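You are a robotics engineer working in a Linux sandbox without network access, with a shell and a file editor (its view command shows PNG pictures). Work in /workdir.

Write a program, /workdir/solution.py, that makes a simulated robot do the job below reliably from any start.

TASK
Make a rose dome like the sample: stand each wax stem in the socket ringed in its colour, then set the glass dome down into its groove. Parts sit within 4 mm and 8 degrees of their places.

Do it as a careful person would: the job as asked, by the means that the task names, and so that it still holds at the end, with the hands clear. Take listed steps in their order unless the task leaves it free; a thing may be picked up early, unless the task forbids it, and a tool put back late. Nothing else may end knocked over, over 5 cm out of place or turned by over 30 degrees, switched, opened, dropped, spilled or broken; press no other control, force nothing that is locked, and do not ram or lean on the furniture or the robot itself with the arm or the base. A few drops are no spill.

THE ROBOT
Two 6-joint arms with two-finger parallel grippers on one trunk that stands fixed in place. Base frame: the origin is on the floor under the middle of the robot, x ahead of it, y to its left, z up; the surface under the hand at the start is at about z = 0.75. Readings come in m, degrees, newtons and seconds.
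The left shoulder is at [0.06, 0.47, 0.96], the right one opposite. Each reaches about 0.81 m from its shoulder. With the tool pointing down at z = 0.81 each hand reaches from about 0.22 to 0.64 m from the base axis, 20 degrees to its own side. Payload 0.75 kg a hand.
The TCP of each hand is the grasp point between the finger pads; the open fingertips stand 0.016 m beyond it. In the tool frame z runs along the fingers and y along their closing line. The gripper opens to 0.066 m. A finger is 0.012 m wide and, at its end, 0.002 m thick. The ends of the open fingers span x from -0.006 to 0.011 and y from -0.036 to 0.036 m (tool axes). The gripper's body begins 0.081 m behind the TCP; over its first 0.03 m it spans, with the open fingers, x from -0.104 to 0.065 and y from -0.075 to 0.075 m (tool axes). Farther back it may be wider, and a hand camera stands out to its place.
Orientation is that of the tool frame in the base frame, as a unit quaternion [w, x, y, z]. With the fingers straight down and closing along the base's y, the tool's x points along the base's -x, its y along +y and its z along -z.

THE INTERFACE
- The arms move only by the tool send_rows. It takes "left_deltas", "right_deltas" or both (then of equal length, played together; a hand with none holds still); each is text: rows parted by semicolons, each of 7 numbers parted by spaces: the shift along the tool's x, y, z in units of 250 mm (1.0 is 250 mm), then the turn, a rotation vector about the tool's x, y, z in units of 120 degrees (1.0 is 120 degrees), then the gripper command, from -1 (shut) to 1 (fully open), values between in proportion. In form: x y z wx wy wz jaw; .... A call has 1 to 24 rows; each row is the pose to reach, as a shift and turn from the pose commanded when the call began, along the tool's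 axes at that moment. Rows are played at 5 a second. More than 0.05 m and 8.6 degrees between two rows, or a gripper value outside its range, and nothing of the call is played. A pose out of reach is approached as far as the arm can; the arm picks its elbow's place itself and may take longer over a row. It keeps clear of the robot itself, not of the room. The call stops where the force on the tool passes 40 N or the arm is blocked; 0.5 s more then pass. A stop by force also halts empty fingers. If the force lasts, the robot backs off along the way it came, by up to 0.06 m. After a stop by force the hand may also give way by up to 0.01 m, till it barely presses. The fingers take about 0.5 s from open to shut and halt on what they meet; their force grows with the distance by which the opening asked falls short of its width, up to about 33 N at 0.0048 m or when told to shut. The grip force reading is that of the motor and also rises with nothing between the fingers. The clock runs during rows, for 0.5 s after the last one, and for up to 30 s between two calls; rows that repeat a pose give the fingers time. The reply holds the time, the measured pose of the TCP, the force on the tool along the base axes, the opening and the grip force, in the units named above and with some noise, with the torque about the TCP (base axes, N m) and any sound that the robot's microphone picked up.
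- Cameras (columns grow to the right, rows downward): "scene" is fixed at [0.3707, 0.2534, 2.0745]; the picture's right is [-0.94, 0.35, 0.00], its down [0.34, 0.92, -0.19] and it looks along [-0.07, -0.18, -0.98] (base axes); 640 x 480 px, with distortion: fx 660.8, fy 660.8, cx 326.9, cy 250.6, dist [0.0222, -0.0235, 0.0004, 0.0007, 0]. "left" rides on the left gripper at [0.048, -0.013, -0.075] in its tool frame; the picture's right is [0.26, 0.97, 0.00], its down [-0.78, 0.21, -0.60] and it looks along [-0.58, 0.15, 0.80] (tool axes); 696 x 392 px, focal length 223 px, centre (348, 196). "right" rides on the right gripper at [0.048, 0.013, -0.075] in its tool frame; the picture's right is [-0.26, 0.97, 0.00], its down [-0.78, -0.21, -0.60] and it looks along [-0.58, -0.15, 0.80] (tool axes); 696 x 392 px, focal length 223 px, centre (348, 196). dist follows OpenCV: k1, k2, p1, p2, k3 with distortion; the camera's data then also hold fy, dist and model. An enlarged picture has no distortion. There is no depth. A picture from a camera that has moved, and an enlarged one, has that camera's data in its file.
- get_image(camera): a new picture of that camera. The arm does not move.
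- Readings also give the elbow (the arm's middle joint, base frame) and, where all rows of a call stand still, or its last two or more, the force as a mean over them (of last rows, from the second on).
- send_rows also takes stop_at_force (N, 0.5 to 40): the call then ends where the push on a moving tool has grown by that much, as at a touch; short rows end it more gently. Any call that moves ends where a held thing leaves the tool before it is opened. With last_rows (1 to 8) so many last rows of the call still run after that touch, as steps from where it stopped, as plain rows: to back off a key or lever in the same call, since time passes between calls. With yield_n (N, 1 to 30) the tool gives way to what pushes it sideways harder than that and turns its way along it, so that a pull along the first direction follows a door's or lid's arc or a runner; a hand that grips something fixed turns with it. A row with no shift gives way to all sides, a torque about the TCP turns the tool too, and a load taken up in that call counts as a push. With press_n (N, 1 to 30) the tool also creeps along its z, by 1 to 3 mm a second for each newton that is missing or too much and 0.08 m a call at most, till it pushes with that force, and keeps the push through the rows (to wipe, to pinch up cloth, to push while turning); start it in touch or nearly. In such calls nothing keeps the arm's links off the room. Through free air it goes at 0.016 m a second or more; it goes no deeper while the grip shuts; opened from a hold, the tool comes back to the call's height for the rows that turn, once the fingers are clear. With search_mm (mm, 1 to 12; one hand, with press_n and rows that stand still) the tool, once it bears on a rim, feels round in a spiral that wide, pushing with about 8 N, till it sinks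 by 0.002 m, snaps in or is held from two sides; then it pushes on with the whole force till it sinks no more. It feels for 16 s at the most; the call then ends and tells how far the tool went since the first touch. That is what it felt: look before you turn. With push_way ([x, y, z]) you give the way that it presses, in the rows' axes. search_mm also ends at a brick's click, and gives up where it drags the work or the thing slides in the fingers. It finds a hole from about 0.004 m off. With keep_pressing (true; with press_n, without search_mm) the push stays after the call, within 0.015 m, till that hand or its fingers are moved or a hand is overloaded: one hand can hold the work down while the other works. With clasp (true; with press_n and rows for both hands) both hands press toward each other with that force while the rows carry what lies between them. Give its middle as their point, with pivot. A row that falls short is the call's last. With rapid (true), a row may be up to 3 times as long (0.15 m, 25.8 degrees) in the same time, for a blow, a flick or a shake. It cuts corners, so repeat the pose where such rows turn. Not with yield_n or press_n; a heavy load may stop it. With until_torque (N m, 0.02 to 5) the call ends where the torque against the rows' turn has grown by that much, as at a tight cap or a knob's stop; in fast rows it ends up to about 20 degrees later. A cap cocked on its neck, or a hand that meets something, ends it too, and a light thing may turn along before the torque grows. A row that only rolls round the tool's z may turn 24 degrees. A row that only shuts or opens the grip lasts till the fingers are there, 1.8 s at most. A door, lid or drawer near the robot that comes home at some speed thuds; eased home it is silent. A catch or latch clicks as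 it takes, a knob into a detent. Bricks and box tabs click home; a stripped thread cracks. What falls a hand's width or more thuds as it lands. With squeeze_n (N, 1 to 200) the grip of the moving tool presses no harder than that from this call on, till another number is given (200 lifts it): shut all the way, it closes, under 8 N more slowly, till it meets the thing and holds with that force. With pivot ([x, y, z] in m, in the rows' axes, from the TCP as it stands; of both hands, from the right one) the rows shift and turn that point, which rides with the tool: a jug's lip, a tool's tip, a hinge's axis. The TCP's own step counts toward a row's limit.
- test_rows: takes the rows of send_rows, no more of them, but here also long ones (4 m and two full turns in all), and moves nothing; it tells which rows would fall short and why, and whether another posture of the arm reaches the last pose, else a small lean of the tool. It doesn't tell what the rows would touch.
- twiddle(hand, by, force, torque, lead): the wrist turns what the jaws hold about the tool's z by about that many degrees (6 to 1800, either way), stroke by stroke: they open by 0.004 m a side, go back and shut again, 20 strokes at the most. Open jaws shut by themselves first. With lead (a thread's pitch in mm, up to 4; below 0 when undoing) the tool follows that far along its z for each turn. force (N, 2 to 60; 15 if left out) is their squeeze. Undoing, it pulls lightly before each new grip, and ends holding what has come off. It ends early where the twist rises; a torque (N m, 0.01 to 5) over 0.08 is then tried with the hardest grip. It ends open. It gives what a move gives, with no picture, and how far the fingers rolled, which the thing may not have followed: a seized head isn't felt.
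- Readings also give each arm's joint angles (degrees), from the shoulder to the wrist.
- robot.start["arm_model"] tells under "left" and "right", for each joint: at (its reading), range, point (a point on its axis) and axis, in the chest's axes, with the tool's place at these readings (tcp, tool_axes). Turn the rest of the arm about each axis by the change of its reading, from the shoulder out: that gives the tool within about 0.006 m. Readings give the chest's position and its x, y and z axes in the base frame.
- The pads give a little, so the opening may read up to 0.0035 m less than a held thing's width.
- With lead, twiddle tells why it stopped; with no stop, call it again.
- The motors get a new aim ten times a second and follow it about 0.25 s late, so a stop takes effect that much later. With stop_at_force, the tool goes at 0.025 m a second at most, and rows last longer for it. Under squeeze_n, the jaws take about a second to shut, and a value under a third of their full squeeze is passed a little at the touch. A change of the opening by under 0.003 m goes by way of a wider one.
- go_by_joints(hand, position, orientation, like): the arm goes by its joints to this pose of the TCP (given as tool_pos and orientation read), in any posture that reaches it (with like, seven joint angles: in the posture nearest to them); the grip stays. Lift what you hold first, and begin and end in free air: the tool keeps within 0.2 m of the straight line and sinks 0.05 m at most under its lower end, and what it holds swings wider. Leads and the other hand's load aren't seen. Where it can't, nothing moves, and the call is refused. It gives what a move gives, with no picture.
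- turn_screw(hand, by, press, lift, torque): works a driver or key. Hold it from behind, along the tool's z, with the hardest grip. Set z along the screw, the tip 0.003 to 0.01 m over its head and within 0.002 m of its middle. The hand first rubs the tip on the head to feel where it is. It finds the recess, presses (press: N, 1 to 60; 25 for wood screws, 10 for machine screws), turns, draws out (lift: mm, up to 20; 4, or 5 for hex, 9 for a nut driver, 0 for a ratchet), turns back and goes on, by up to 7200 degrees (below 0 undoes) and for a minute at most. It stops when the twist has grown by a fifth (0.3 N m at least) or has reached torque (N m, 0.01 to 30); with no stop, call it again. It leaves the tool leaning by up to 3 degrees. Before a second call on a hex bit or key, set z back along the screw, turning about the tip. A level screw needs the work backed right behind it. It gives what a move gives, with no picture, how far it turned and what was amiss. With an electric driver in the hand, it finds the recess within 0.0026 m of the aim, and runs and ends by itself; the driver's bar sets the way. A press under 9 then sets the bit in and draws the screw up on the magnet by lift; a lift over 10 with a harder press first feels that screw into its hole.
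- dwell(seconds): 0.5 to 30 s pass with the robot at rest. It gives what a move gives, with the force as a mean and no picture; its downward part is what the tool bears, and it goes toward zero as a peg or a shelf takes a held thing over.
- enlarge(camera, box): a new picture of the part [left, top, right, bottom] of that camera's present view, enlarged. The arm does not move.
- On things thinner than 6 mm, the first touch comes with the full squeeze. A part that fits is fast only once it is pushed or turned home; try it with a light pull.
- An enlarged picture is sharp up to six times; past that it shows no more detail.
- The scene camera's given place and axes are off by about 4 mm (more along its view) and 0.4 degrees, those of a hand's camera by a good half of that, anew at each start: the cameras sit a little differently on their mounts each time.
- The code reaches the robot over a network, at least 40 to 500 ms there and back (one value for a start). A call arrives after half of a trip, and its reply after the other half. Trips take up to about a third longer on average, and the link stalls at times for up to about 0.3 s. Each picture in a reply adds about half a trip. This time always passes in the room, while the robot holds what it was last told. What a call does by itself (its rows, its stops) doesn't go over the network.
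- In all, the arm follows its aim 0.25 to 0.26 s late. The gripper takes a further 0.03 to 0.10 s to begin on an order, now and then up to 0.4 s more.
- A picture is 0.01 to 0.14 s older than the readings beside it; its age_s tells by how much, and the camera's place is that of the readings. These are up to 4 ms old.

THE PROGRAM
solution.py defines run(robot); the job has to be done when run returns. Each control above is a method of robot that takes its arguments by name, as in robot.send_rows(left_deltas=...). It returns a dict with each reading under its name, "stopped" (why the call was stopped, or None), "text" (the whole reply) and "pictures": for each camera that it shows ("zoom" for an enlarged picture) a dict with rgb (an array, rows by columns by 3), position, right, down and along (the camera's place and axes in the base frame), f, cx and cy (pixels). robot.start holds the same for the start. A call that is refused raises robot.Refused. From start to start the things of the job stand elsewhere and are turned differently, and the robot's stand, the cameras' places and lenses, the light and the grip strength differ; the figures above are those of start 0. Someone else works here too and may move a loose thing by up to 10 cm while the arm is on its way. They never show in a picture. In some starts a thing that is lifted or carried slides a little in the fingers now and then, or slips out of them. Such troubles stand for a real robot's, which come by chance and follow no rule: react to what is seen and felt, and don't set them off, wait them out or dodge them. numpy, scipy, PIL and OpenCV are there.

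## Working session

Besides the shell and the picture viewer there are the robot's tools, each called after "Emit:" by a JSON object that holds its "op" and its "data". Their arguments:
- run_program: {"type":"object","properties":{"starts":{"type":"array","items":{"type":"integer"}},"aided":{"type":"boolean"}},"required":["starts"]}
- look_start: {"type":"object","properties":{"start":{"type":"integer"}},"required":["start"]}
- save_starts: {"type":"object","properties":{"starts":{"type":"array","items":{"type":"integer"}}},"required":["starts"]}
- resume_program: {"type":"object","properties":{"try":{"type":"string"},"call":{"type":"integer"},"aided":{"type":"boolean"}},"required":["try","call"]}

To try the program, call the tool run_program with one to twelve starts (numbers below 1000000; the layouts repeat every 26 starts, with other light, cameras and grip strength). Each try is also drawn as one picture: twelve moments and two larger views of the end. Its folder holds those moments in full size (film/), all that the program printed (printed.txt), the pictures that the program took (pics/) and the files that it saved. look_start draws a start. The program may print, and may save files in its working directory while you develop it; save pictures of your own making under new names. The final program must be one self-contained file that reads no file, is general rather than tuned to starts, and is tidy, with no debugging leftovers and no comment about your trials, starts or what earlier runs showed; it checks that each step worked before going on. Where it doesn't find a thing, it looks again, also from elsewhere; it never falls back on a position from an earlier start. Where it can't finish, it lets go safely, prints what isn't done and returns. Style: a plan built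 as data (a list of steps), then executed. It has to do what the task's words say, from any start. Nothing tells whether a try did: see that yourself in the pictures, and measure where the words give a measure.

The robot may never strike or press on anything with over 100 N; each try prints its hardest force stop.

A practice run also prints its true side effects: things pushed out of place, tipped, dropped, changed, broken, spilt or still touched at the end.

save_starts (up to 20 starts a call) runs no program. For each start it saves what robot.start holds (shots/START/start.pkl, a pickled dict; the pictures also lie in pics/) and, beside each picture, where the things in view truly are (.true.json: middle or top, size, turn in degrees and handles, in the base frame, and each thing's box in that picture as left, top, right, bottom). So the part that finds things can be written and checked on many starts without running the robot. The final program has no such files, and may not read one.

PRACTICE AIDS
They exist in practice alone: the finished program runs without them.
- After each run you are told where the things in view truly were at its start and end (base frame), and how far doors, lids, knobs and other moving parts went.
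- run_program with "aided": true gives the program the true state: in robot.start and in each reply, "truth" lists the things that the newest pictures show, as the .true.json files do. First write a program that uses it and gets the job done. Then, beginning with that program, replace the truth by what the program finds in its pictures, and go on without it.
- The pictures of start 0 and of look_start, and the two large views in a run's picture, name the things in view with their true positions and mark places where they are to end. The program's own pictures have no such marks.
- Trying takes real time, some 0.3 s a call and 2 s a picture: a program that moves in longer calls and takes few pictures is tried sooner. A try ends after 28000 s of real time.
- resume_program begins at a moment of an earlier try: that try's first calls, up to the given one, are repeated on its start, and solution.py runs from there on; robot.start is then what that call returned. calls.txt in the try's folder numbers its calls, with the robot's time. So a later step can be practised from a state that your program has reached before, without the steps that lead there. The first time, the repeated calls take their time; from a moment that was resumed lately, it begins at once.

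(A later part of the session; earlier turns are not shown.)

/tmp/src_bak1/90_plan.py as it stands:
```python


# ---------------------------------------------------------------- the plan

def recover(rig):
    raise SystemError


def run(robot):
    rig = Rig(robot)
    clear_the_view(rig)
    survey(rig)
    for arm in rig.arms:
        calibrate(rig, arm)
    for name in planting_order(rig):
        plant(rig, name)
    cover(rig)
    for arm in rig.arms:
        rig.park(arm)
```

```bash
cd /workdir; cat src/80_stems.py src/90_plan.py; cat dev/hook.py
```

```text
# ---------------------------------------------------------------- handling parts

def locate(rig, arm, part, neighbours=()):
    """Looks at a loose part from two sides and puts its record, and its neighbours', right."""
    lying = isinstance(part, Stem)
    along = part.axis * lying
    points = part.ends + 0.005 * UP
    views, origins = {thing: [] for thing in (part, *neighbours)}, []

    def cost(sides):
        return (2 * abs(angle_between(sides, UP) - rad(35 if lying else 45)) + 2 * abs(sides @ along)
                + sum(5 * ramp(angle_between(sides, origin - part.middle), rad(55), 0) for origin in origins))

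    for _ in range(2):
        rig.watch(arm, points, cost, (0.17, 0.3) if lying else (0.23, 0.34), [part])
        for thing in views:
            views[thing].append(rig.eyes.look(arm.name, np.vstack(thing.solids), 0.03))
        origins.append(views[part][-1].origin)
    for thing in views:
        fit = thing.measure(views[thing], 0.014, 0.35 if lying else 0.01)
        if fit.support[:, 0].min() > 0.35 and fit.support[:, 1].max() > 0.35:
            thing.frame = fit.frame
        elif thing is part:
            raise Setback(f"the {part.name} is not where it was seen")


def check_grip(arm):
    if not arm.holds_well:
        raise Setback(f"the {arm.held.name} is not properly in the fingers")


def last_look(rig, arm, part):
    """How far, across the view of the hand that is about to take it, a part lies from its record."""
    view = rig.eyes.look(arm.name, np.vstack(part.solids), 0.015)
    fit = fit_outline([view], part.pieces, part.frame, 0.0015, 0.01 * LEVEL)
    if fit.support.max() < 0.45:
        raise Setback(f"the {part.name} has been moved")
    shift, ray = replace(part, frame=fit.frame).middle - part.middle, unit(part.middle - view.origin)
    return shift - ray * (shift @ ray)


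def pick(rig, grip, lift):
    """Takes a part and lifts it."""
    arm, part = grip.arm, grip.part
    rig.park(rig.other(arm))
    arm.set_jaw(grip.opening)
    rig.travel(arm, grip.posture)
    tip = shifted(grip.tip, last_look(rig, arm, part))
    arm.glide(backed_off(tip, 0.007), 0.05)
    arm.settle(backed_off(tip, 0.007), 0.0015, 2)
    arm.glide(backed_off(tip, -0.001), 0.02)
    arm.relax()
    if norm((arm.tip - tip)[:3, 3]) > 0.005:
        raise Setback(f"the fingers did not get to the {part.name}")
    miss = (inverse(arm.tip) @ tip)[:3, 3] * [1, 0, 1]
    arm.set_jaw(part.gauge + 0.003, 4)
    arm.set_jaw(0.0)
    arm.held = replace(part, frame=shifted(grip.held.frame, miss))
    if not arm.holds_well:
        let_go(arm, grip.opening)
        raise Setback(f"the fingers did not close on the {part.name} as they should")
    rig.bench.remove(part)
    arm.glide(shifted(tip, lift * UP))
    check_grip(arm)


def let_go(arm, opening):
    """Opens the fingers and draws them back along their length."""
    arm.held = None
    arm.relax()
    arm.set_jaw(opening, 2)
    arm.rest()
    arm.glide(backed_off(arm.tip, APPROACH), 0.04)


def lay_down(rig, arm, name):
    """Lays the held stem where it is easy to take for a socket."""
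    reach = laying(rig, arm, arm.held, resting_places(rig, arm.carried, name))
    if not np.isfinite(reach.cost):
        raise Setback(f"there is no room to lay the {arm.held.name} down")
    rig.travel(arm, reach.posture)
    arm.glide(reach.tip, 0.03)
    rig.bench.loose.append(arm.carried)
    let_go(arm, arm.opening + 0.017)


def views_at_plinth(rig, arm, part, reach=0.006):
    """Views of a part from both hands, their places set right by the plinth that they also see.
    The plinth's record is renewed from the other hand's view."""
    bench, views = rig.bench, []
    for eye in rig.other(arm), arm:
        try:
            frame = rig.sight_plinth(eye, 0.005 if eye is arm else reach)[1]
        except Setback:
            if eye is not arm:
                raise
            frame = bench.plinth
        if eye is not arm:
            bench.plinth = pose(frame[:3, :3], frame[:3, 3] * LEVEL + (TABLE + PLINTH_HEIGHT) * UP)
        view = rig.eyes.look(eye.name, np.vstack(part.solids), 0.006 + reach / 3)
        view.camera = shifted(view.camera, (bench.plinth - frame)[:3, 3])
        views.append(view.hiding(bench.standing()))
    return views


def sight_held(rig, arm, shift, turn, reach=0.006):
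    """Measures how the part in a hand lies relative to the plinth."""
    arm.rest()
    check_grip(arm)
    views = views_at_plinth(rig, arm, arm.carried, reach)
    fit = arm.carried.measure(views, np.array([shift, 0.0015, shift]), np.array([0.03, turn, 0]))
    if fit.support[0, 0] < 0.3:
        raise Setback(f"the {arm.held.name} is not to be seen in the fingers")
    arm.held = in_hand(arm.tip, replace(arm.held, frame=fit.frame))


def upright_over(arm, place):
    """The tip pose that stands the held part on a place, turned as little as need be."""
    part = arm.carried
    return shifted(turned_about(part.foot, swing(part.axis, UP)) @ arm.tip, place - part.foot)


def bring_observer(rig, arm, tips, points, distances):
    """Takes the other hand's camera to a side view of points to which an arm is about to come."""
    own_side = unit((tips[-1] @ arm.eye)[:3, 3] - points.mean(axis=0))
    arm.claimed = tips
    try:
        rig.watch(rig.other(arm), points, lambda sides: 2 * (sides @ own_side) ** 2 + 2 * abs(sides[:, 2] - 0.5)
                  + 0.7 * (1 - abs(sides @ tips[-1][:3, 1])), distances)
    finally:
        arm.claimed = []


def height_above_seat(views, stem):
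    """How far above its seat a stem stands, or None if the views do not show it in its socket."""
    fit = stem.measure(views, np.array([0.0015, 0.0015, 0.006]), 0.03)
    found = replace(stem, frame=fit.frame)
    offset = found.middle - stem.middle
    if fit.support[:, 1].max() > 0.4 and norm(offset * LEVEL) < 0.005 and angle_between(found.axis, UP) < rad(7):
        return offset[2]
    return None


def insert(rig, arm, name):
    """Stands the held stem in a socket."""
    bench = rig.bench
    reach = planting(rig, arm, arm.held, name)
    if reach.cost > HOPELESS:
        raise Setback(f"the {arm.held.name} cannot be planted as it is held")
    rig.travel(arm, reach.posture)
    bring_observer(rig, arm, [reach.tip, upright_over(arm, bench.socket(name) + HOVER * UP)],
                   bench.socket(name) + np.outer([0.01, 0.016, arm.held.length - SOCKET_DEPTH], UP), (0.17, 0.33))
    sight_held(rig, arm, 0.006, 0.2, reach=0.03)
    for _ in range(3):
        depth = sinking_depth(arm.held)
        hover, home = (upright_over(arm, bench.socket(name) + height * UP) for height in (HOVER, -depth))
        if depth < 0.005 or bench.room(arm.body(np.array([hover, home]), arm.opening)).min() < -0.005:
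            raise Setback(f"the {arm.held.name} has shifted in the fingers")
        arm.glide(hover, 0.04)
        sight_held(rig, arm, 0.003, 0.08)
        near = upright_over(arm, bench.socket(name) + 0.003 * UP)
        arm.glide(near, 0.02)
        arm.settle(near, 0.0009)
        arm.glide(shifted(near, -(0.003 + depth) * UP), 0.012)
        if arm.carried.foot[2] < bench.socket(name)[2] - max(depth - 0.005, 0.004):
            break
        arm.glide(hover, 0.03)
    else:
        raise Setback(f"the {arm.held.name} does not go into its socket")
    bench.planted.add(name)
    let_go(arm, release_opening(arm.held))
    arm.glide(backed_off(arm.tip, STAGING - APPROACH))
    arm.set_jaw(FULL_OPENING)
    views = views_at_plinth(rig, arm, standing_stem(bench.plinth, name), 0.015)
    height = height_above_seat(views, standing_stem(bench.plinth, name))
    if height is None:
        print(f"the {name} does not stand in its socket")


def lies_on(upper, lower):
    """Whether lifting one stem would lift another."""
    raised = lower.balls + np.outer(np.arange(0, 0.03, 0.003), [0, 0, 1, 0])[:, None]
    gaps = gap_between(raised, upper.balls)
    return gaps.min() < min(gaps[0], 0) - 0.001


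def next_grip(rig, name):
    """Locates a stem for a socket and gives the grip on it, or on a stem that is in its way."""
    bench = rig.bench
    stems = [stem for stem in bench.loose if stem.colour == SOCKETS[name][0]]
    if not stems:
        raise Setback(f"no stem for the {name} is to be seen")
    grip = stem_grip(rig, stems, name)
    stem = grip.part if grip else stems[rig.random.integers(len(stems))]
    arm = grip.arm if grip else min(rig.arms, key=lambda arm: norm(arm.shoulder - stem.middle))
    near = [other for other in bench.loose if other is not stem and gap_between(stem.balls, other.balls) < 0.03]
    rig.park(rig.other(arm))
    locate(rig, arm, stem, near)
    above = [other for other in near if lies_on(other, stem)]
    grip = None if above else stem_grip(rig, [stem], name)
    grip = grip or cheapest(carrying_grip(rig, other, bench.free_socket(other.colour)) for other in above or near)
    if grip is None:
        raise Setback(f"neither hand can get at the {stem.name}")
    return grip


def plant(rig, name):
    """Fetches a stem for a socket, by way of a handier place if need be, and stands it there."""
    if name in rig.bench.planted:
        return
    for _ in range(4):
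        survey(rig)
        grip = next_grip(rig, name)
        pick(rig, grip, APPROACH)
        if grip.direct:
            return insert(rig, grip.arm, name)
        lay_down(rig, grip.arm, name if grip.part.colour == SOCKETS[name][0] else rig.bench.free_socket(grip.part.colour))
    raise Setback(f"no grip brings a stem to the {name}")


def views_all_round(rig, height):
    """Views of what stands on the plinth, from both hands and several sides."""
    bench, views = rig.bench, []
    for arm, bearing in zip([rig.arms[0]] * 2 + [rig.arms[1]] * 2, rad([80, 150, -150, -80])):
        points = apply(bench.plinth, lathe([(40, 0), (40, 1000 * height)], 8))
        rig.park(rig.other(arm))
        rig.watch(arm, points[::3], lambda sides: 3 * angle_between(sides, direction(bearing, rad(np.array(35.0)))),
                  (0.2, 0.32), [*SOCKETS, "plinth", bench.dome])
        frame = rig.sight_plinth(arm, 0.03)[1]
        views.append(rig.eyes.look(arm.name, points, 0.012))
        views[-1].camera = shifted(views[-1].camera, (bench.plinth - frame)[:3, 3])
    return views


def inspect(rig):
    bench = rig.bench
    survey(rig)
    views = views_all_round(rig, 0.1)
    for name in bench.planted:
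        height_above_seat([view.hiding(bench.standing([name]), 2) for view in views], standing_stem(bench.plinth, name))


def cover(rig):
    """Sets the dome down into its groove."""
    bench = rig.bench
    survey(rig)
    if bench.dome is None:
        raise Setback("the dome is not to be seen")
    arm = dome_grip(rig, bench.dome)[0].arm
    rig.park(rig.other(arm))
    locate(rig, arm, bench.dome)
    grip, hang = dome_grip(rig, bench.dome)
    arm = grip.arm
    pick(rig, grip, DOME_LIFT)
    arm.glide(hang, 0.08)
    high = DOME_LIFT - PLINTH_HEIGHT
    bring_observer(rig, arm, [shifted(hang, -high * UP)], bench.plinth[:3, 3] + np.outer([0.1, 0.11], UP), (0.24, 0.36))
    sight_held(rig, arm, 0.003, 0.06, reach=0.03)
    for height in high - 0.006, 0.06, 0.004:
        target = upright_over(arm, bench.plinth[:3, 3] + height * UP)
        arm.glide(target, 0.03)
        arm.settle(target, 0.0012)
        sight_held(rig, arm, 0.002, 0.03)
    arm.glide(upright_over(arm, bench.plinth[:3, 3] - (GROOVE_DEPTH + 0.003) * UP), 0.015)
    print('   dome at', 1000 * (arm.carried.foot - bench.plinth[:3, 3]))
    bench.dome = arm.carried
    let_go(arm, FULL_OPENING)
    rig.park(arm)
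    bench.dome.measure(views_all_round(rig, 0.15), 0.003, 0.03)


# ---------------------------------------------------------------- the plan

def withdraw(rig, arm):
    """Draws a hand away from whatever it is close to, the way that gives most room."""
    lift = TABLE + DOME_LIFT - arm.carried.foot[2] if isinstance(arm.held, Dome) else APPROACH
    back = -arm.tip[:3, 2]
    ways = [UP] if arm.held else [back, unit(back + UP), UP]
    paths = [shifted(arm.tip, np.outer(np.linspace(0.1, 1, 10), lift * way)) for way in ways]
    if rig.room(arm, arm.tip[None])[0] < 0.02:
        for path in sorted(paths, key=lambda path: -np.minimum(rig.room(arm, path), 0.005).sum()):
            with suppress(Setback):
                return arm.glide(path[-1], 0.04)


def recover(rig):
    """Brings both hands, empty, out of the way."""
    for arm in rig.arms:
        arm.rest()
        if arm.opening < 0.0012:
            arm.held = None
    for arm in sorted(rig.arms, key=lambda arm: -rig.bench.room(arm.body(arm.tip[None]))[0]):
        arm.swing_to(arm.q)
        withdraw(rig, arm)
        if not arm.held:
            rig.park(arm)
    for arm in rig.arms:
        if isinstance(arm.held, Stem):
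            lay_down(rig, arm, rig.bench.free_socket(arm.held.colour))
            rig.park(arm)


@dataclass
class Step:
    goal: str
    action: object
    arguments: tuple = ()


def attempt(rig, step, tries=3):
    for rig.setbacks in range(tries):
        try:
            if rig.setbacks:
                recover(rig)
            step.action(rig, *step.arguments)
            return True
        except Setback as setback:
            print(f"{step.goal}: {setback}")
    return False


def run(robot):
    rig = Rig(robot)
    clear_the_view(rig)
    survey(rig)
    for arm in rig.arms:
        if not attempt(rig, Step("calibrate", calibrate, (arm,))):
            return
    for name in planting_order(rig):
        if not attempt(rig, Step(name, plant, (name,))):
            return
    attempt(rig, Step("inspect", inspect)) and attempt(rig, Step("cover", cover))
    recover(rig)


# ---- dev hook
import pickle as _pk, time as _tm, traceback as _tb, copy as _cp
np.set_printoptions(precision=1, suppress=True, linewidth=250)
LOG=[]; NOTES=[]
class _Spy:
    def __init__(s,robot):
        s._r=robot; s.Refused=robot.Refused; s.start=robot.start; s.n=0; s.truth=robot.start.get('truth'); s.t=0; s.last=None
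        LOG.append(('start',{},s._strip(robot.start)))
    def _strip(s,r):
        r=dict(r); r['pictures']={c:{k:v for k,v in p.items() if k!='rgb'} for c,p in r.get('pictures',{}).items()}; return r
    def __getattr__(s,name):
        def call(**kw):
            try: r=getattr(s._r,name)(**kw)
            except s.Refused as e:
                LOG.append((name,kw,'refused: '+str(e))); _say('REFUSED',name,e); raise
            s.n+=1; s.t=r.get('t',s.t); s.last=r
            if r.get('truth'): s.truth=r['truth']
            for k in r:
                if 'sound' in k or 'hear' in k or 'short' in k: _say('SOUND',k,r[k])
            if r.get('stopped'): _say('STOPPED',r['stopped'])
            LOG.append((name,kw,s._strip(r))); return r
        return call
_TRACE=open('trace.txt','w')
def _say(*a): print('[%d %.0f]'%(SPY.n,SPY.t),*[str(x).replace('\n','') for x in a],file=_TRACE,flush=True)
_crop=Eyes.crop
def _crop2(self,name,box):
    v=_crop(self,name,box); v.n=SPY.n
    NOTES.append(('view',SPY.n,name,v.camera.copy(),{k:(a.tip,a.opening,a.q) for k,a in self.arms.items()})); return v
Eyes.crop=_crop2
_fit=fit_outline
def fit_outline(views,pieces,guess,*a,**k):
    f=_fit(views,pieces,guess,*a,**k)
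    if all(hasattr(v,'n') for v in views): NOTES.append(('fit',[(v.n,v.camera.copy()) for v in views],[vars(p) for p in pieces],guess,f.frame,f.support,a,k))
    return f
def checkpoint(rig,tag=''):
    b=rig.bench; d=dict(vars(b)); d['loose']=[(s.frame,s.colour) for s in b.loose]; d['samples']=[s.frame for s in b.samples]; d['dome']=b.dome and b.dome.frame
    NOTES.append(('check',SPY.n,_cp.deepcopy(dict(bench=d,arms=[{k:(v if k!='held' else v and vars(v)) for k,v in vars(a).items() if k!='robot'} for a in rig.arms],eyes={k:v for k,v in vars(rig.eyes).items() if k not in('robot','arms')},rig={k:v for k,v in vars(rig).items() if k not in('arms','eyes','bench')})),tag))
def _hold(h):
    h=h.frame; a=h[:3,2]; lean=deg(np.arctan2(-a[0],-a[2])); s=-h[0,3]/(a[0] or 1e-9)
    return 'lean %.0f place %.1f bite %.1f y %.1f'%(lean,1000*s,-1000*(h[2,3]+s*a[2]),1000*(h[1,3]+s*a[1]))
def describe(g):
    if g is None: return 'none'
    return '%s %s %s cost %.2f open %.0f %s roll %.0f q %s'%(g.part.name,'direct' if g.direct else 'CARRY',g.arm.name,g.cost,1000*g.opening,_hold(g.held),deg(np.arcsin(g.tip[2,1])),deg(g.posture).round().astype(int))
def _wrap(owner,name,before=None,after=None):
    g=globals(); f=g.get(name) if owner is None else getattr(owner,name,None)
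    if f is None: return
    def w(*a,**k):
        if before: before(*a,**k)
        r=f(*a,**k)
        if after: after(r,*a,**k)
        return r
    w.__name__=name
    if owner is None: g[name]=w
    else: setattr(owner,name,w)
def _near(rig,arm):
    p=arm.carried; c=[rig.bench.socket(n) for n in SOCKETS] if isinstance(p,Stem) else [rig.bench.plinth[:3,3]]
    return 'foot %s tilt %s'%(1000*min((p.foot-x for x in c),key=norm),deg(p.axis[:2]))
def _mk(tag): return lambda rig,*a,**k:(checkpoint(rig,tag),_say(tag.upper(),*[x for x in a if isinstance(x,str)]))
for _n in 'plant','cover','recover','inspect','search','press_home','lay_down','set_down': _wrap(None,_n,_mk(_n))
def _keep(r,rig,*a):
    global RIG; RIG=rig
_wrap(Rig,'__init__',None,_keep)
_wrap(Setback,'__init__',lambda e,*a:_say('  setback:',*a))
_wrap(None,'survey',None,lambda r,rig:_say('survey',1000*rig.bench.plinth[:2,3],'dome',rig.bench.dome and 1000*rig.bench.dome.foot[:2],[(s.colour[0],*(1000*s.middle[:2]).astype(int).tolist()) for s in rig.bench.loose]))
_wrap(Arm,'calibrate',None,lambda r,arm,s,p:len(s)>=10 and _say('cal',arm.name,1000*r))
_wrap(None,'planting_order',None,lambda r,rig:_say('order',r))
_wrap(None,'pick',lambda rig,g,*a:(checkpoint(rig,'pick'),_say(' pick',describe(g))),lambda r,rig,g,*a:_say('  held',_hold(g.arm.held),g.arm.opening))
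for _c in Stem,Dome: _wrap(_c,'measure',None,lambda f,p,v,*a:_say('   measure',p.name,'d',1000*(f.frame[:3,3]-p.foot),'%.1f'%deg(angle_between(f.frame[:3,2],p.axis)),'z %.1f'%(1000*(f.frame[2,3]-TABLE)),f.support.ravel()))
_wrap(Rig,'sight_plinth',None,lambda r,rig,arm,reach,tilt=0:tilt or _say('    plinth',arm.name,1000*(r[1]-rig.bench.plinth)[:3,3],'%.1f'%deg(rotvec(r[1][:3,:3]@rig.bench.plinth[:3,:3].T)[2]),NOTES[-1][5][0]))
_wrap(None,'sight_held',None,lambda r,rig,arm,*a,**k:_say('  sighted',_hold(arm.held),_near(rig,arm)))
for _n in 'glide','settle': _wrap(Arm,_n,None,lambda r,arm,t,*a,_n=_n,**k:_say('     ',_n,1000*(arm.tip-t)[:3,3],_near(RIG,arm) if arm.held and norm((arm.carried.foot-RIG.bench.plinth[:3,3])[:2])<.035 else ''))
_wrap(None,'height_above_seat',None,lambda r,v,s,*a:_say('  seat',s.name,r if r is None else '%.1f'%(1000*r)))
_run=run
def run(robot):
    global SPY
    SPY=_Spy(robot); t=_tm.time(); c=_tm.process_time()
    try: _run(SPY)
    except Exception: _say(_tb.format_exc().replace('\n',' | ')); print(_tb.format_exc()[-300:])
    finally:
        _pk.dump((LOG,NOTES),open('log.pkl','wb')); print('real %.0f s, cpu %.0f s'%(_tm.time()-t,_tm.process_time()-c))
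```

```bash
cd /workdir; cat dev/t.py dev/ed.py dev/vv.py dev/a6.py dev/build.py; ls runs | tail -12; ls runs/017_start0* | head -30
```

```text
import sys,glob,json,pickle,os
sys.path.insert(0,'/workdir/dev')
exec(''.join(open(p).read() for p in sorted(glob.glob('/workdir/src/*.py'))))
from mont import mont
np.set_printoptions(precision=4,suppress=True,linewidth=200)
def loadlog(run):
    LOG,NOTES=pickle.load(open(f'{run}/log.pkl','rb')); return LOG,NOTES
def rgbof(f): return cv2.imread(f)[:,:,::-1].copy()
class Replay:
    class Refused(Exception): pass
    def __init__(s,run):
        s.run=run; s.log,s.notes=loadlog(run); s.log=[e for e in s.log if not isinstance(e[2],str)]; s.n=0
        nums=sorted({int(os.path.basename(f).split('_')[0]) for f in glob.glob(f'{run}/pics/*.png')})
        s.num=dict(zip([i for i,e in enumerate(s.log) if e[2]['pictures']],nums)); s.start=s.get(0)
    def get(s,n):
        r=s.log[n][2]
        for c,p in r['pictures'].items(): p['rgb']=rgbof(f'{s.run}/pics/{s.num[n]:03d}_{c}.png')
        return r
    def __getattr__(s,name):
        def call(**kw):
            s.n+=1; assert s.log[s.n][0]==name,(s.n,name,s.log[s.n][0]); return s.get(s.n)
        return call
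def show(view): return np.clip(view.rgb[:,:,::-1],0,255).astype(np.uint8).copy()
def dots(im,px,c=(255,0,0),r=1):
    for u in np.atleast_2d(px): 
        if np.all(abs(u)<5000): cv2.circle(im,tuple(np.round(u).astype(int)),r,c,-1)
NAMES={'red':'red wax rose stem','pink':'pink wax rose stem','yellow':'yellow wax rose stem','green':'green leaf sprig'}
def true(truth,name): return [t for t in truth if name in t['name']]
def draw(im,view,pieces,frame,c=(255,0,0)):
    for p in pieces:
        cv2.polylines(im,[cv2.convexHull(np.round(16*np.clip(view.project(apply(frame,p.corners if hasattr(p,'corners') else p)),-5000,5000)).astype(np.int32))],True,c,1,cv2.LINE_AA,4)
def shot_truth(n): return sum((json.load(open(f))['things'] for f in sorted(glob.glob(f'/workdir/shots/{n%26}/pics/*.true.json'))),[])
class Run:
    def __init__(s,run):
        if not run.startswith('runs'): run='runs/'+run
        s.r=r=Replay(run); s.notes=r.notes; s.log=r.log; s.views={e[1]:e for e in s.notes if e[0]=='view'}; s.fits=[e for e in s.notes if e[0]=='fit']
        s.eyes=Eyes.__new__(Eyes); s.eyes.whites={k:[] for k in('scene','left','right')}; s.cache={}; s.primed=set()
    def view(s,n,camera=None,prime=True):
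        _,_,name,cam,a=s.views[n]
        if prime and name not in s.primed:
            s.primed.add(name)
            for m in [m for m in s.views if s.views[m][2]==name][:6]: s.view(m,prime=False)
        p=s.r.get(n)['pictures']['zoom']; v=View(p.pop('rgb').astype(np.float32),cam if camera is None else camera,p['f'],p['cx'],p['cy']); v.n=n; v.name=name
        if a is not None:
            if not isinstance(a,dict): a={name:a}
            for b in a.values(): v.hide([apply(b[0],piece) for piece in finger_solids(b[1])])
            if name in a: v.tip,v.opening,v.q=a[name]
        s.eyes.balance(name,v); return v
    def fitims(s,e,guess=False):
        out=[]
        for k,(n,cam) in enumerate(e[1]):
            v=s.view(n,cam); im=show(v); P=[p['corners'] for p in e[2]]
            if guess: draw(im,v,P,e[3],(0,200,255))
            draw(im,v,P,e[4])
            if hasattr(v,'tip'): draw(im,v,finger_solids(v.opening),v.tip,(0,0,255))
            cv2.putText(im,'%d %s %s'%(n,v.name,np.round(e[5][k],2)),(5,18),0,.55,(255,0,255),2); out.append(im)
        return out
    def lastfits(s,material=None):
        d={}
        for e in s.fits:
            if material is None or e[2][-1]['material'] in material: d[(tuple(n for n,_ in e[1]),len(e[2])>3)]=e
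        return list(d.values())
def rectify(v,frame,half,lo,hi,k,pieces=(),step=5):
    ax=frame[:3,2]; ac=unit(np.cross(ax,frame[:3,3]+ax*(lo+hi)/2000-v.origin))
    X,Z=np.meshgrid(np.arange(-half*k,half*k)/k,hi-np.arange((hi-lo)*k)/k)
    src=v.project(frame[:3,3]+(X[...,None]*ac+Z[...,None]*ax)/1000).astype(np.float32)
    im=show(v); draw(im,v,pieces,frame); im=cv2.remap(im,src,None,cv2.INTER_CUBIC)
    for z in range(lo//step*step,hi+1,step):
        y=int((hi-z)*k); cv2.putText(im,str(z),(0,y+4),0,.35,(255,0,255),1)
        for x in range(-half//step*step,half+1,step): cv2.circle(im,(int((x+half)*k),y),1,(0,0,255),-1)
    return im

def restore(rig,d):
    b=rig.bench; vars(b).update(d['bench']); b.loose=[Stem(*x) for x in b.loose]; b.samples=[Dome(f) for f in b.samples]; b.dome=None if b.dome is None else Dome(b.dome)
    for a,x in zip(rig.arms,d['arms']):
        vars(a).update(x); h=x['held']; a.held=h and (Stem(**h) if 'colour' in h else Dome(**h))
    vars(rig.eyes).update(d['eyes']); vars(rig).update(d['rig'])
def rigat(run,n):
    r=Replay(run if run.startswith('runs') else 'runs/'+run); rig=Rig(r); e=[e for e in r.notes if e[0]=='check' and e[1]<=n][-1]; restore(rig,e[2]); r.n=e[1]; return rig
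_h=open('/workdir/dev/hook.py').read(); exec(_h[_h.index('def _hold'):_h.index('def _wrap')])
import glob
def sub(part,old,new,count=1):
    p=glob.glob('/workdir/src/%s*.py'%part)[0]; s=open(p).read()
    assert s.count(old)>=1,(p,old[:70]); assert count!=1 or s.count(old)==1,('many',p,old[:70])
    open(p,'w').write(s.replace(old,new))
def cut(part,start,end,new):
    p=glob.glob('/workdir/src/%s*.py'%part)[0]; s=open(p).read()
    assert s.count(start)==1,(p,start,s.count(start)); i=s.index(start); j=len(s) if end is None else s.index(end,i+1)
    open(p,'w').write(s[:i]+new+s[j:])
# vv.py cols scale [raw] [f] run:n,n ...
exec(open('/workdir/dev/t.py').read())
ims=[]
for arg in sys.argv[3:]:
    if ':' not in arg: continue
    run,ns=arg.split(':'); R=Run(run)
    for n in [n for r in ns.split(',') for n in range(int(r.split('-')[0]),int(r.split('-')[-1])+1) if n in R.views]:
        v=R.view(n); im=show(v); last={}
        for e in R.fits:
            for k,(m,cam) in enumerate(e[1]):
                if m==n: last[(e[2][0]['material'],e[2][-1]['material'],len(e[2])>3)]=(e,cam,k)
        txt='%s %d %s'%(run[9:],n,v.name)
        if hasattr(v,'tip') and 'f' in sys.argv: draw(im,v,finger_solids(v.opening),v.tip,(0,0,255))
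        if 'raw' not in sys.argv:
            for e,cam,k in last.values(): v.camera=cam; draw(im,v,[p['corners'] for p in e[2]],e[4]); txt+=' '+str(np.round(e[5][k][:2],1))
        cv2.putText(im,txt,(5,18),0,.55,(255,0,255),2); ims.append(im)
mont('dev/m.png',int(sys.argv[1]),ims,float(sys.argv[2]))
exec(open('/workdir/dev/t.py').read())
np.set_printoptions(precision=1)
def newfit(view,guess):
    sh=np.array([.006,.006,.002])
    f=fit_outline([view],[PLINTH_BODY],guess,sh,0,(.01,.005,.003),0).frame
    return fit_outline([view],RINGS+[PLINTH_BODY],f,.002,.06*UP,(.003,.0015,.001),0)
rng=np.random.default_rng(0); bad=0; tot=0
for run in sys.argv[1:]:
    R=Run(run); last={}; first=min(e[1] for e in R.notes if e[0]=='check')
    for e in R.fits:
        if len(e[2])==7 and R.views[e[1][0][0]][2]!='scene' and e[1][0][0]>first: last[e[1][0][0]]=e
    checks=[e for e in R.notes if e[0]=='check']
    for n,e in last.items():
        b=[c for c in checks if c[1]<=n][-1][2]['bench']; g=b['plinth']; v=R.view(n); out=[]
        for k in range(3):
            gg=shifted(g,rng.normal(size=3)*[.003,.003,.001]*(k>0))@pose(rot_z(rad(1.5)*rng.normal()*(k>0)))
            out.append(newfit(v.hiding([standing_stem(gg,x) for x in b['planted']]),gg))
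        P=np.array([1000*(f.frame-e[4])[:3,3] for f in out]); tot+=1
        if abs(P).max()>1.2 or min(f.support[0,-1] for f in out)<.5:
            bad+=1; print(run,n,v.name,'own' if v.opening<.03 else '',*P,np.array([f.support[0,-1] for f in out]),'old',e[5][0])
print(bad,tot)
import sys,glob
parts=sorted(glob.glob('/workdir/src/*.py'))
src=''.join(open(p).read() for p in parts)
open('/workdir/dev/sol.py','w').write(src)
src+=''.join('\n'+open(p).read() for p in sys.argv[1:])
compile(src,'solution.py','exec')
open('/workdir/solution.py','w').write(src.rstrip()+'\n'); print(len(src.splitlines()),'lines')
013_start6
014_start6
015_start0
016_start12
017_start0
017_start1
017_start12
017_start13
017_start14
017_start18
017_start22
017_start6
calls.txt
film
film.png
log.pkl
pics
printed.txt
solution.py
trace.txt
```

```bash
cd /workdir; cut -c1-200 runs/017_start13/trace.txt | head -190
```

```text
[10 10] survey [399.6 -20.1] dome [ 513.5 -236.8] [('r', 435, -126), ('y', 264, -70), ('p', 503, 304), ('g', 285, 36), ('g', 487, 74), ('g', 267, 110)]
[46 64] cal left [0.6 0.4 0.8 0.7 0.2 0.2 0.3 0.1 0.5 0.2]
[56 74] survey [399.6 -20.1] dome [ 513.4 -236.8] [('r', 435, -126), ('y', 264, -70), ('p', 503, 304), ('g', 285, 36), ('g', 487, 74), ('g', 267, 110)]
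[95 131] cal right [0.2 0.2 0.7 0.4 0.3 0.1 0.7 0.3 0.5 0.5]
[103 138] survey [399.6 -20.1] dome [ 513.4 -236.8] [('r', 435, -126), ('y', 264, -70), ('p', 503, 304), ('g', 487, 74), ('g', 285, 36), ('g', 267, 110)]
[103 138] order ['left sprig', 'right sprig', 'front sprig', 'pink rose', 'red rose', 'yellow rose']
[103 138] PLANT left sprig
[109 152] survey [399.6 -20.1] dome [ 513.4 -236.8] [('r', 435, -126), ('y', 264, -70), ('p', 503, 304), ('g', 487, 74), ('g', 285, 36), ('g', 267, 110)]
[116 166]    measure green stem d [ 1.9 -0.5 -0.5] 1.5 z 1.5 [1. 1. 1. 1.]
[116 166]  pick green stem direct left cost 1.70 open 22 lean 66 place 17.0 bite 3.4 y -0.0 roll 0 q [ 57  22 115  15  32 129]
[123 176]       glide [-0.1  1.3 -0. ] 
[123 176]       settle [-0.1  1.3 -0. ] 
[124 177]       glide [0.3 2.4 1.7] 
[128 184]       glide [-0.4  1.1 -0.8] 
[128 184]   held lean 66 place 19.1 bite 2.8 y -0.0 0.0027
[137 206]     plinth right [-1.  -0.6  0.9] -0.3 [1.  1.  0.9 1.  1.  1.  0.9]
[141 209]     plinth left [-0.4  1.   0.2] 0.3 [0.5 0.2 0.8 1.  1.  1.  0.7]
[143 210]    measure green stem d [-1.6 -0.4  0.6] 1.7 z 60.4 [1. 1. 1. 0.]
[143 210]   sighted lean 67 place 18.9 bite 3.8 y -1.2 foot [-29.3  25.9  32.4] tilt [ 1.2 -1.7]
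[144 213]       glide [-1.6  0.3 -1.3] foot [-1.6  0.5  8.7] tilt [ 0.1 -0.3]
[147 216]     plinth right [ 0.1 -0.   1. ] 0.0 [1.  1.  0.8 1.  1.  1.  0.9]
[151 219]     plinth left [-0.5  1.  -0.2] -0.0 [0.  0.  1.  1.  1.  1.  0.7]
[153 220]    measure green stem d [-0.4 -0.   0.2] 0.6 z 37.5 [1.  0.9 1.  0. ]
[153 220]   sighted lean 67 place 18.9 bite 4.2 y -1.6 foot [-1.4 -0.3  9.5] tilt [-0.2 -0.7]
[154 222]       glide [-1.2 -0.1 -0.5] foot [-1.2  0.   2.5] tilt [ 0.  -0.5]
[155 224]       settle [ 0.3 -0.7  0.5] foot [ 0.4 -0.7  3.5] tilt [-0.1  0.1]
[156 226]       glide [-0.9  0.5 -0. ] foot [ -0.8   0.6 -11.4] tilt [-0.2 -0.2]
[160 232]       glide [ 0.7 -1.   0.2] 
[161 233]       glide [ 0.6 -1.  -0.3] 
[164 236]     plinth right [0.2 0.3 0.7] 0.5 [1.  1.  1.  1.  1.  1.  0.9]
[168 239]     plinth left [-0.9  1.3 -0.1] 0.5 [0.  0.  1.  0.9 1.  1.  0.3]
[170 240]    measure green stem d [ 6.  -0.1  3.8] 7.7 z 13.8 [0.1 0.  0.  0. ]
[170 240]   seat green stem None
[170 240] PLANT right sprig
[184 255] survey [398.9 -20.4] dome [ 513.4 -236.8] [('r', 435, -126), ('y', 264, -70), ('p', 503, 304), ('g', 487, 74), ('g', 285, 36)]
[191 277]    measure green stem d [2.9 0.6 0. ] 1.3 z 2.0 [1. 1. 1. 1.]
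[191 277]  pick green stem CARRY right cost 2.55 open 22 lean 85 place 16.0 bite 4.4 y -0.0 roll 0 q [  64   55   50    2   78 -112]
[196 290]       glide [ 0.9 -0.3  0.1] 
[196 290]       settle [ 0.9 -0.3  0.1] 
[197 292]       glide [ 0.6 -0.4  0.9] 
[201 298]       glide [ 0.1 -1.1 -1.7] 
[201 298]   held lean 85 place 15.7 bite 4.5 y -0.0 0.0027
[201 298] LAY_DOWN right sprig
[205 305]       glide [0.7 0.5 1. ] 
[209 311]       glide [-0.8  0.5 -0.5] 
[220 320] survey [398.9 -20.4] dome [ 513.5 -236.8] [('r', 435, -126), ('y', 264, -70), ('p', 503, 304), ('g', 487, 74), ('g', 337, -207)]
[228 336]    measure green stem d [0.7 2.9 0.4] 1.4 z 2.4 [1. 1. 1. 1.]
[228 336]  pick green stem direct right cost 1.01 open 22 lean 66 place 16.0 bite 4.1 y 0.0 roll 0 q [ 50  28 103 -15  60 -38]
[233 344]       glide [0.5 2.1 0.5] 
[235 346]       settle [-0.7 -1.8 -0.5] 
[236 348]       glide [0.3 0.2 1.1] 
[240 354]       glide [ 0.5 -0.8 -0.6] 
[240 354]   held lean 66 place 15.9 bite 3.9 y 0.0 0.0027
[249 375]     plinth left [1.  0.9 0.7] 0.4 [0.9 0.9 0.3 1.  1.  1.  0.9]
[253 378]     plinth right [-1.7 -0.2  0.6] -0.1 [0.8 1.  0.3 1.  1.  1.  0.7]
[255 379]    measure green stem d [2.1 0.3 0.1] 1.2 z 60.4 [1. 1. 1. 0.]
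[255 379]   sighted lean 67 place 14.9 bite 1.6 y -0.7 foot [-21.3 -39.6  32.4] tilt [0.1 1.5]
[256 382]       glide [-1.4 -0.  -1.5] foot [-1.4 -0.1  8.5] tilt [-0.1  0.4]
[259 385]     plinth left [-0.3  0.3  0.7] 0.3 [0.9 1.  1.  1.  1.  0.9 0.9]
[263 388]     plinth right [-1.2 -0.3  0.5] -0.4 [0.  0.8 1.  1.  1.  1.  0.3]
[265 389]    measure green stem d [-0.8  0.   0. ] 0.4 z 37.0 [0.9 1.  1.  0. ]
[265 389]   sighted lean 66 place 15.1 bite 2.3 y -0.3 foot [-0.9  0.8  9. ] tilt [ 0.  -0.1]
[266 391]       glide [-1.3  0.4 -0.5] foot [-1.3  0.3  2.5] tilt [-0.   0.3]
[268 394]       settle [0.2 0.1 0.1] foot [0.2 0.1 3.1] tilt [-0.1 -0.2]
[269 396]       glide [-0.4 -1.   0.1] foot [-0.4 -1.1 -8. ] tilt [-0.2  0.2]
[273 402]       glide [ 0.3 -0.3 -0.3] 
[274 403]       glide [0.6 0.5 0.2] 
[277 406]     plinth left [ 0.1 -0.4  0.7] -0.3 [1.  1.  0.5 1.  1.  0.9 0.9]
[281 409]     plinth right [-0.5  0.8  0.5] -0.0 [0.  0.8 0.6 1.  1.  0.9 0.4]
[283 410]    measure green stem d [ 7.2 -2.6  5.2] 6.0 z 15.2 [0.1 0.  0.  0.2]
[283 410]   seat green stem None
[283 410] PLANT front sprig
[294 423] survey [399.6 -19.6] dome [ 513.4 -236.8] [('r', 435, -126), ('y', 264, -70), ('p', 503, 304), ('g', 487, 74)]
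[301 438]    measure green stem d [-0.6 -1.4 -0.3] 2.0 z 1.7 [1. 1. 1. 1.]
[301 438]  pick green stem CARRY left cost 2.34 open 22 lean 85 place 16.0 bite 4.5 y 0.0 roll 0 q [47 49 61 -7 64 48]
[306 447]       glide [-1.5  0.9 -0.6] 
[307 448]       settle [ 0.4 -1.2 -0.3] 
[308 450]       glide [ 0.1 -0.9  0.9] 
[312 456]       glide [-0.8  0.7 -1.2] 
[312 456]   held lean 85 place 16.6 bite 4.6 y 0.0 0.0023
[312 456] LAY_DOWN front sprig
[314 461]       glide [-0.6  1.1  0.7] 
[318 467]       glide [ 0.5  1.4 -0.8] 
[327 474] survey [399.6 -19.6] dome [ 513.4 -236.8] [('r', 435, -126), ('y', 264, -70), ('p', 503, 304), ('g', 491, 111)]
[334 487]    measure green stem d [-1.2  0.9 -0.7] 1.1 z 1.3 [1. 1. 1. 1.]
[334 487]  pick green stem direct left cost 1.21 open 22 lean 66 place 17.0 bite 3.0 y 0.0 roll 0 q [ 36  45  71  13  56 118]
[339 496]       glide [-0.5  2.1  0.2] 
[340 497]       settle [-0.6 -0.2 -0.7] 
[341 498]       glide [-0.3  1.8  1.1] 
[345 505]       glide [-0.8  0.1 -0.9] 
[345 505]   held lean 66 place 18.5 bite 3.1 y 0.0 0.0027
[346 506] REFUSED go_by_joints it found no way there; nothing moved
[346 506] REFUSED go_by_joints it found no way there; nothing moved
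[348 509] REFUSED go_by_joints it found no way there; nothing moved
[357 531]     plinth right [-1.1  0.6  0.9] -0.2 [1.  1.  0.7 1.  1.  1.  0.9]
[361 534]     plinth left [ 1.7 -0.8  0. ] 0.1 [0.  0.  0.6 1.  0.6 1.  0.6]
[363 535]    measure green stem d [-1.1  0.5  0.6] 1.4 z 60.2 [1.  1.  0.1 0. ]
[363 535]   sighted lean 67 place 18.3 bite 4.2 y -0.8 foot [-39.8  39.9  32.2] tilt [-0.5 -1.5]
[364 538]       glide [-1.1  1.7 -0.8] foot [-1.1  1.7  9.2] tilt [ 0.2 -0.2]
[367 541]     plinth right [-0.3 -0.1  0.9] 0.1 [0.9 1.  1.  1.  1.  1.  0.9]
[371 544]     plinth left [ 1.3 -0.4  0.1] -0.1 [0.  0.  0.9 0.9 0.8 0.9 0.4]
[373 546]    measure green stem d [-0.5  0.1 -0.3] 0.6 z 37.3 [1.  1.  0.8 0. ]
[373 546]   sighted lean 66 place 18.8 bite 4.7 y -0.9 foot [-0.7  1.1  9.3] tilt [0.3 0.5]
[374 548]       glide [-0.3  1.6 -0.4] foot [-0.4  1.5  2.6] tilt [0.5 0. ]
[375 549]       settle [-0.1  0.1 -0.7] foot [-0.1  0.1  2.3] tilt [-0.1  0.1]
[376 551]       glide [-0.2  0.4 -0.3] foot [ -0.2   0.5 -10.8] tilt [-0.  -0.3]
[380 557]       glide [ 1.2 -0.3 -0.6] 
[381 558]       glide [ 0.6 -0.1 -0.9] 
[384 560]     plinth right [0.4 0.3 0.7] -0.4 [1.  0.  0.7 0.8 1.  1.  0.9]
[388 564]     plinth left [-3.5  4.8  0.6] 1.3 [0.  0.  0.5 0.4 0.8 0.4 0.4]
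[390 565]    measure green stem d [-3.6  2.6  1.4] 2.2 z 11.4 [0.1 0.  0.  0. ]
[390 565]   seat green stem None
[390 565] PLANT pink rose
[401 578] survey [398.6 -18.9] dome [ 513.4 -236.8] [('r', 435, -126), ('y', 264, -70), ('p', 503, 304)]
[408 595]    measure pink stem d [-3.2 -6.5 -1.4] 0.8 z 0.6 [1.  0.9 1.  0.8]
[408 595]  pick pink stem CARRY left cost 2.83 open 22 lean 115 place 43.3 bite 5.0 y 0.0 roll 0 q [ 38  45  79 -33  74 128]
[415 613]       glide [ 2.1 -0.8  0.9] 
[417 615]       settle [-0.5  1.5 -1.2] 
[418 617]       glide [-1.5  0.4 -0.1] 
[422 623]       glide [ 0.6 -0.6 -1.1] 
[422 623]   held lean 115 place 43.3 bite 6.1 y 0.0 0.0027
[422 623] LAY_DOWN pink rose
[426 631]       glide [-1.1 -0.   0.1] 
[430 636]       glide [ 0.6 -1.5  0.5] 
[440 645] survey [398.6 -18.9] dome [ 513.4 -236.8] [('r', 435, -126), ('y', 264, -70), ('p', 309, -173)]
[447 658]    measure pink stem d [0.7 3.9 0.1] 0.1 z 2.1 [1.  0.8 1.  1. ]
[447 658]  pick pink stem direct right cost 0.02 open 22 lean 66 place 22.8 bite 4.4 y -0.0 roll 0 q [ 45  22 116  20  40  99]
[452 666]       glide [-0.4 -1.8 -0.6] 
[453 668]       settle [-0.2  0.5 -0.6] 
[454 669]       glide [ 0.8 -1.4  1.5] 
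[458 675]       glide [-0.4 -0.9 -1.9] 
[458 675]   held lean 66 place 24.2 bite 4.1 y -0.0 0.0023
[459 676] REFUSED go_by_joints it found no way there; nothing moved
[459 676] REFUSED go_by_joints it found no way there; nothing moved
[468 698]     plinth left [ 1.3 -1.  -0.1] 0.5 [1.  0.9 0.  0.9 0.9 0.6 0.9]
[472 701]     plinth right [-1.7  0.1  0.6] -0.4 [1.  1.  0.9 1.  1.  1.  0.8]
[474 702]    measure pink stem d [ 1.3 -0.7  0.4] 0.4 z 60.7 [1.  1.  1.  0.9]
[474 702]   sighted lean 66 place 23.7 bite 3.9 y -1.3 foot [-28.4 -48.   32.7] tilt [-0.1  0.4]
[475 706]       glide [ 0.6 -1.4 -0.5] foot [ 0.7 -1.5  9.6] tilt [-0.2  0.3]
[478 708]     plinth left [-0.7  0.2 -0. ] -0.1 [1.  0.8 0.  1.  1.  0.6 0.9]
[482 711]     plinth right [-1.1 -0.1  0.9] 0.4 [0.3 0.9 1.  0.9 1.  1.  0.7]
[484 713]    measure pink stem d [-0.7  0.4 -0.5] 1.2 z 37.1 [1.  0.7 0.7 0.6]
[484 713]   sighted lean 66 place 24.3 bite 4.1 y -1.0 foot [ 1.3 -0.3  9.1] tilt [ 0.4 -0.7]
[485 715]       glide [ 0.6 -0.4  0.9] foot [ 0.5 -0.3  3.9] tilt [ 0.  -0.2]
[485 715]       settle [ 0.6 -0.4  0.9] foot [ 0.5 -0.3  3.9] tilt [ 0.  -0.2]
[486 718]       glide [-0.2 -0.6  1.8] foot [ -0.2  -0.6 -14.2] tilt [0.  0.2]
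[490 724]       glide [-0.6  1.2  0.7] 
[491 725]       glide [-0.5  1.  -1. ] 
[494 727]     plinth left [ 0.3 -0.4 -0.5] 0.4 [1.  0.8 0.  1.  1.  0.9 0.9]
[498 730]     plinth right [-0.7  1.   0.4] -0.5 [0.3 0.9 0.6 0.9 0.8 1.  0.5]
[500 732]    measure pink stem d [-4.4 -1.4  0.4] 3.0 z 10.4 [0.1 0.  0.  0. ]
[500 732]   seat pink stem None
[500 732] PLANT red rose
[512 747] survey [399.5 -20. ] dome [ 513.4 -236.8] [('r', 435, -126), ('y', 264, -70)]
[522 765]    measure red stem d [ 1.7  1.2 -0.5] 0.6 z 1.5 [1.  0.6 1.  0.6]
[522 765]  pick red stem direct right cost 1.37 open 22 lean 54 place 58.0 bite 5.0 y 0.0 roll -10 q [ 53  29 107 -48  27 -83]
[528 776]       glide [-1.8  0.5 -0.4] 
[529 777]       settle [ 0.  -0.  -0.3] 
[530 778]       glide [-2.   0.4  1.2] 
[534 785]       glide [-0.7 -0.1  0.4] 
[534 785]   held lean 54 place 59.1 bite 4.9 y 0.0 0.0027
[542 806]     plinth left [-0.6 -0.2 -0.1] -0.5 [1.  1.  0.  0.9 0.5 1.  1. ]
[546 809]     plinth right [-0.  -0.6  1.1] -0.3 [0.3 0.  0.6 1.  0.5 0.  1. ]
[548 810]    measure red stem d [ 0.2 -1.5 -0.4] 1.5 z 72.2 [1.  0.  0.8 0. ]
[548 810]   sighted lean 55 place 59.8 bite 5.4 y -0.4 foot [ 39.4 -13.6  44.2] tilt [0.3 1.5]
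[549 814]       glide [ 0.7 -1.  -0.3] foot [ 0.7 -1.   9.7] tilt [0. 0.]
[552 816]     plinth left [0.6 0.4 0.5] 0.2 [1.  1.  0.  1.  0.9 1.  1. ]
[556 819]     plinth right [-0.4 -0.9  0.8] -0.4 [0.3 0.  0.  1.  0.5 0.  1. ]
[558 821]    measure red stem d [0.9 2.  0.8] 1.6 z 37.0 [0.9 0.5 0.8 0. ]
[558 821]   sighted lean 54 place 58.6 bite 4.8 y -0.8 foot [-0.3  0.4  9. ] tilt [-0.7 -1.2]
[559 823]       glide [ 0.2 -0.5  0.8] foot [ 0.2 -0.1  3.7] tilt [-0.  -0.3]
[559 823]       settle [ 0.2 -0.5  0.8] foot [ 0.2 -0.1  3.7] tilt [-0.  -0.3]
[560 826]       glide [ 0.5 -0.   0. ] foot [  0.4   0.  -16. ] tilt [ 0.1 -0. ]
[564 831]       glide [-1.4  1.7  0.8] 
[565 833]       glide [-1.8  0.4 -1.6] 
[568 835]     plinth left [-0.1 -0.1  0.1] -0.1 [1.  1.  0.  1.  0.9 0.9 1. ]
[572 838]     plinth right [-0.2 -1.1  0.8] 0.1 [0.3 0.  1.  0.9 0.5 1.  0.9]
[574 840]    measure red stem d [-1.8  0.   3.1] 1.3 z 13.1 [0.1 0.  0.3 0. ]
[574 840]   seat red stem None
[574 840] PLANT yellow rose
[586 852] survey [399.4 -19.9] dome [ 513.5 -236.8] [('y', 264, -70)]
[593 871]    measure yellow stem d [ 0.   0.1 -0.3] 2.2 z 1.7 [1.  0.7 1.  0.7]
[593 871]  pick yellow stem CARRY left cost 3.37 open 22 lean -70 place 25.5 bite 4.4 y 0.0 roll 10 q [  67   48   64   10   60 -109]
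[598 887]       glide [0.2 1.6 0.3] 
[599 888]       settle [ 0.4  0.1 -0.9] 
[600 890]       glide [1.4 1.  1.4] 
[604 896]       glide [-0.4  0.4 -0.5] 
[604 896]   held lean -70 place 26.7 bite 4.0 y 0.0 0.0027
[604 896] LAY_DOWN yellow rose
[608 903]       glide [ 1.4 -0.1  1.5] 
```

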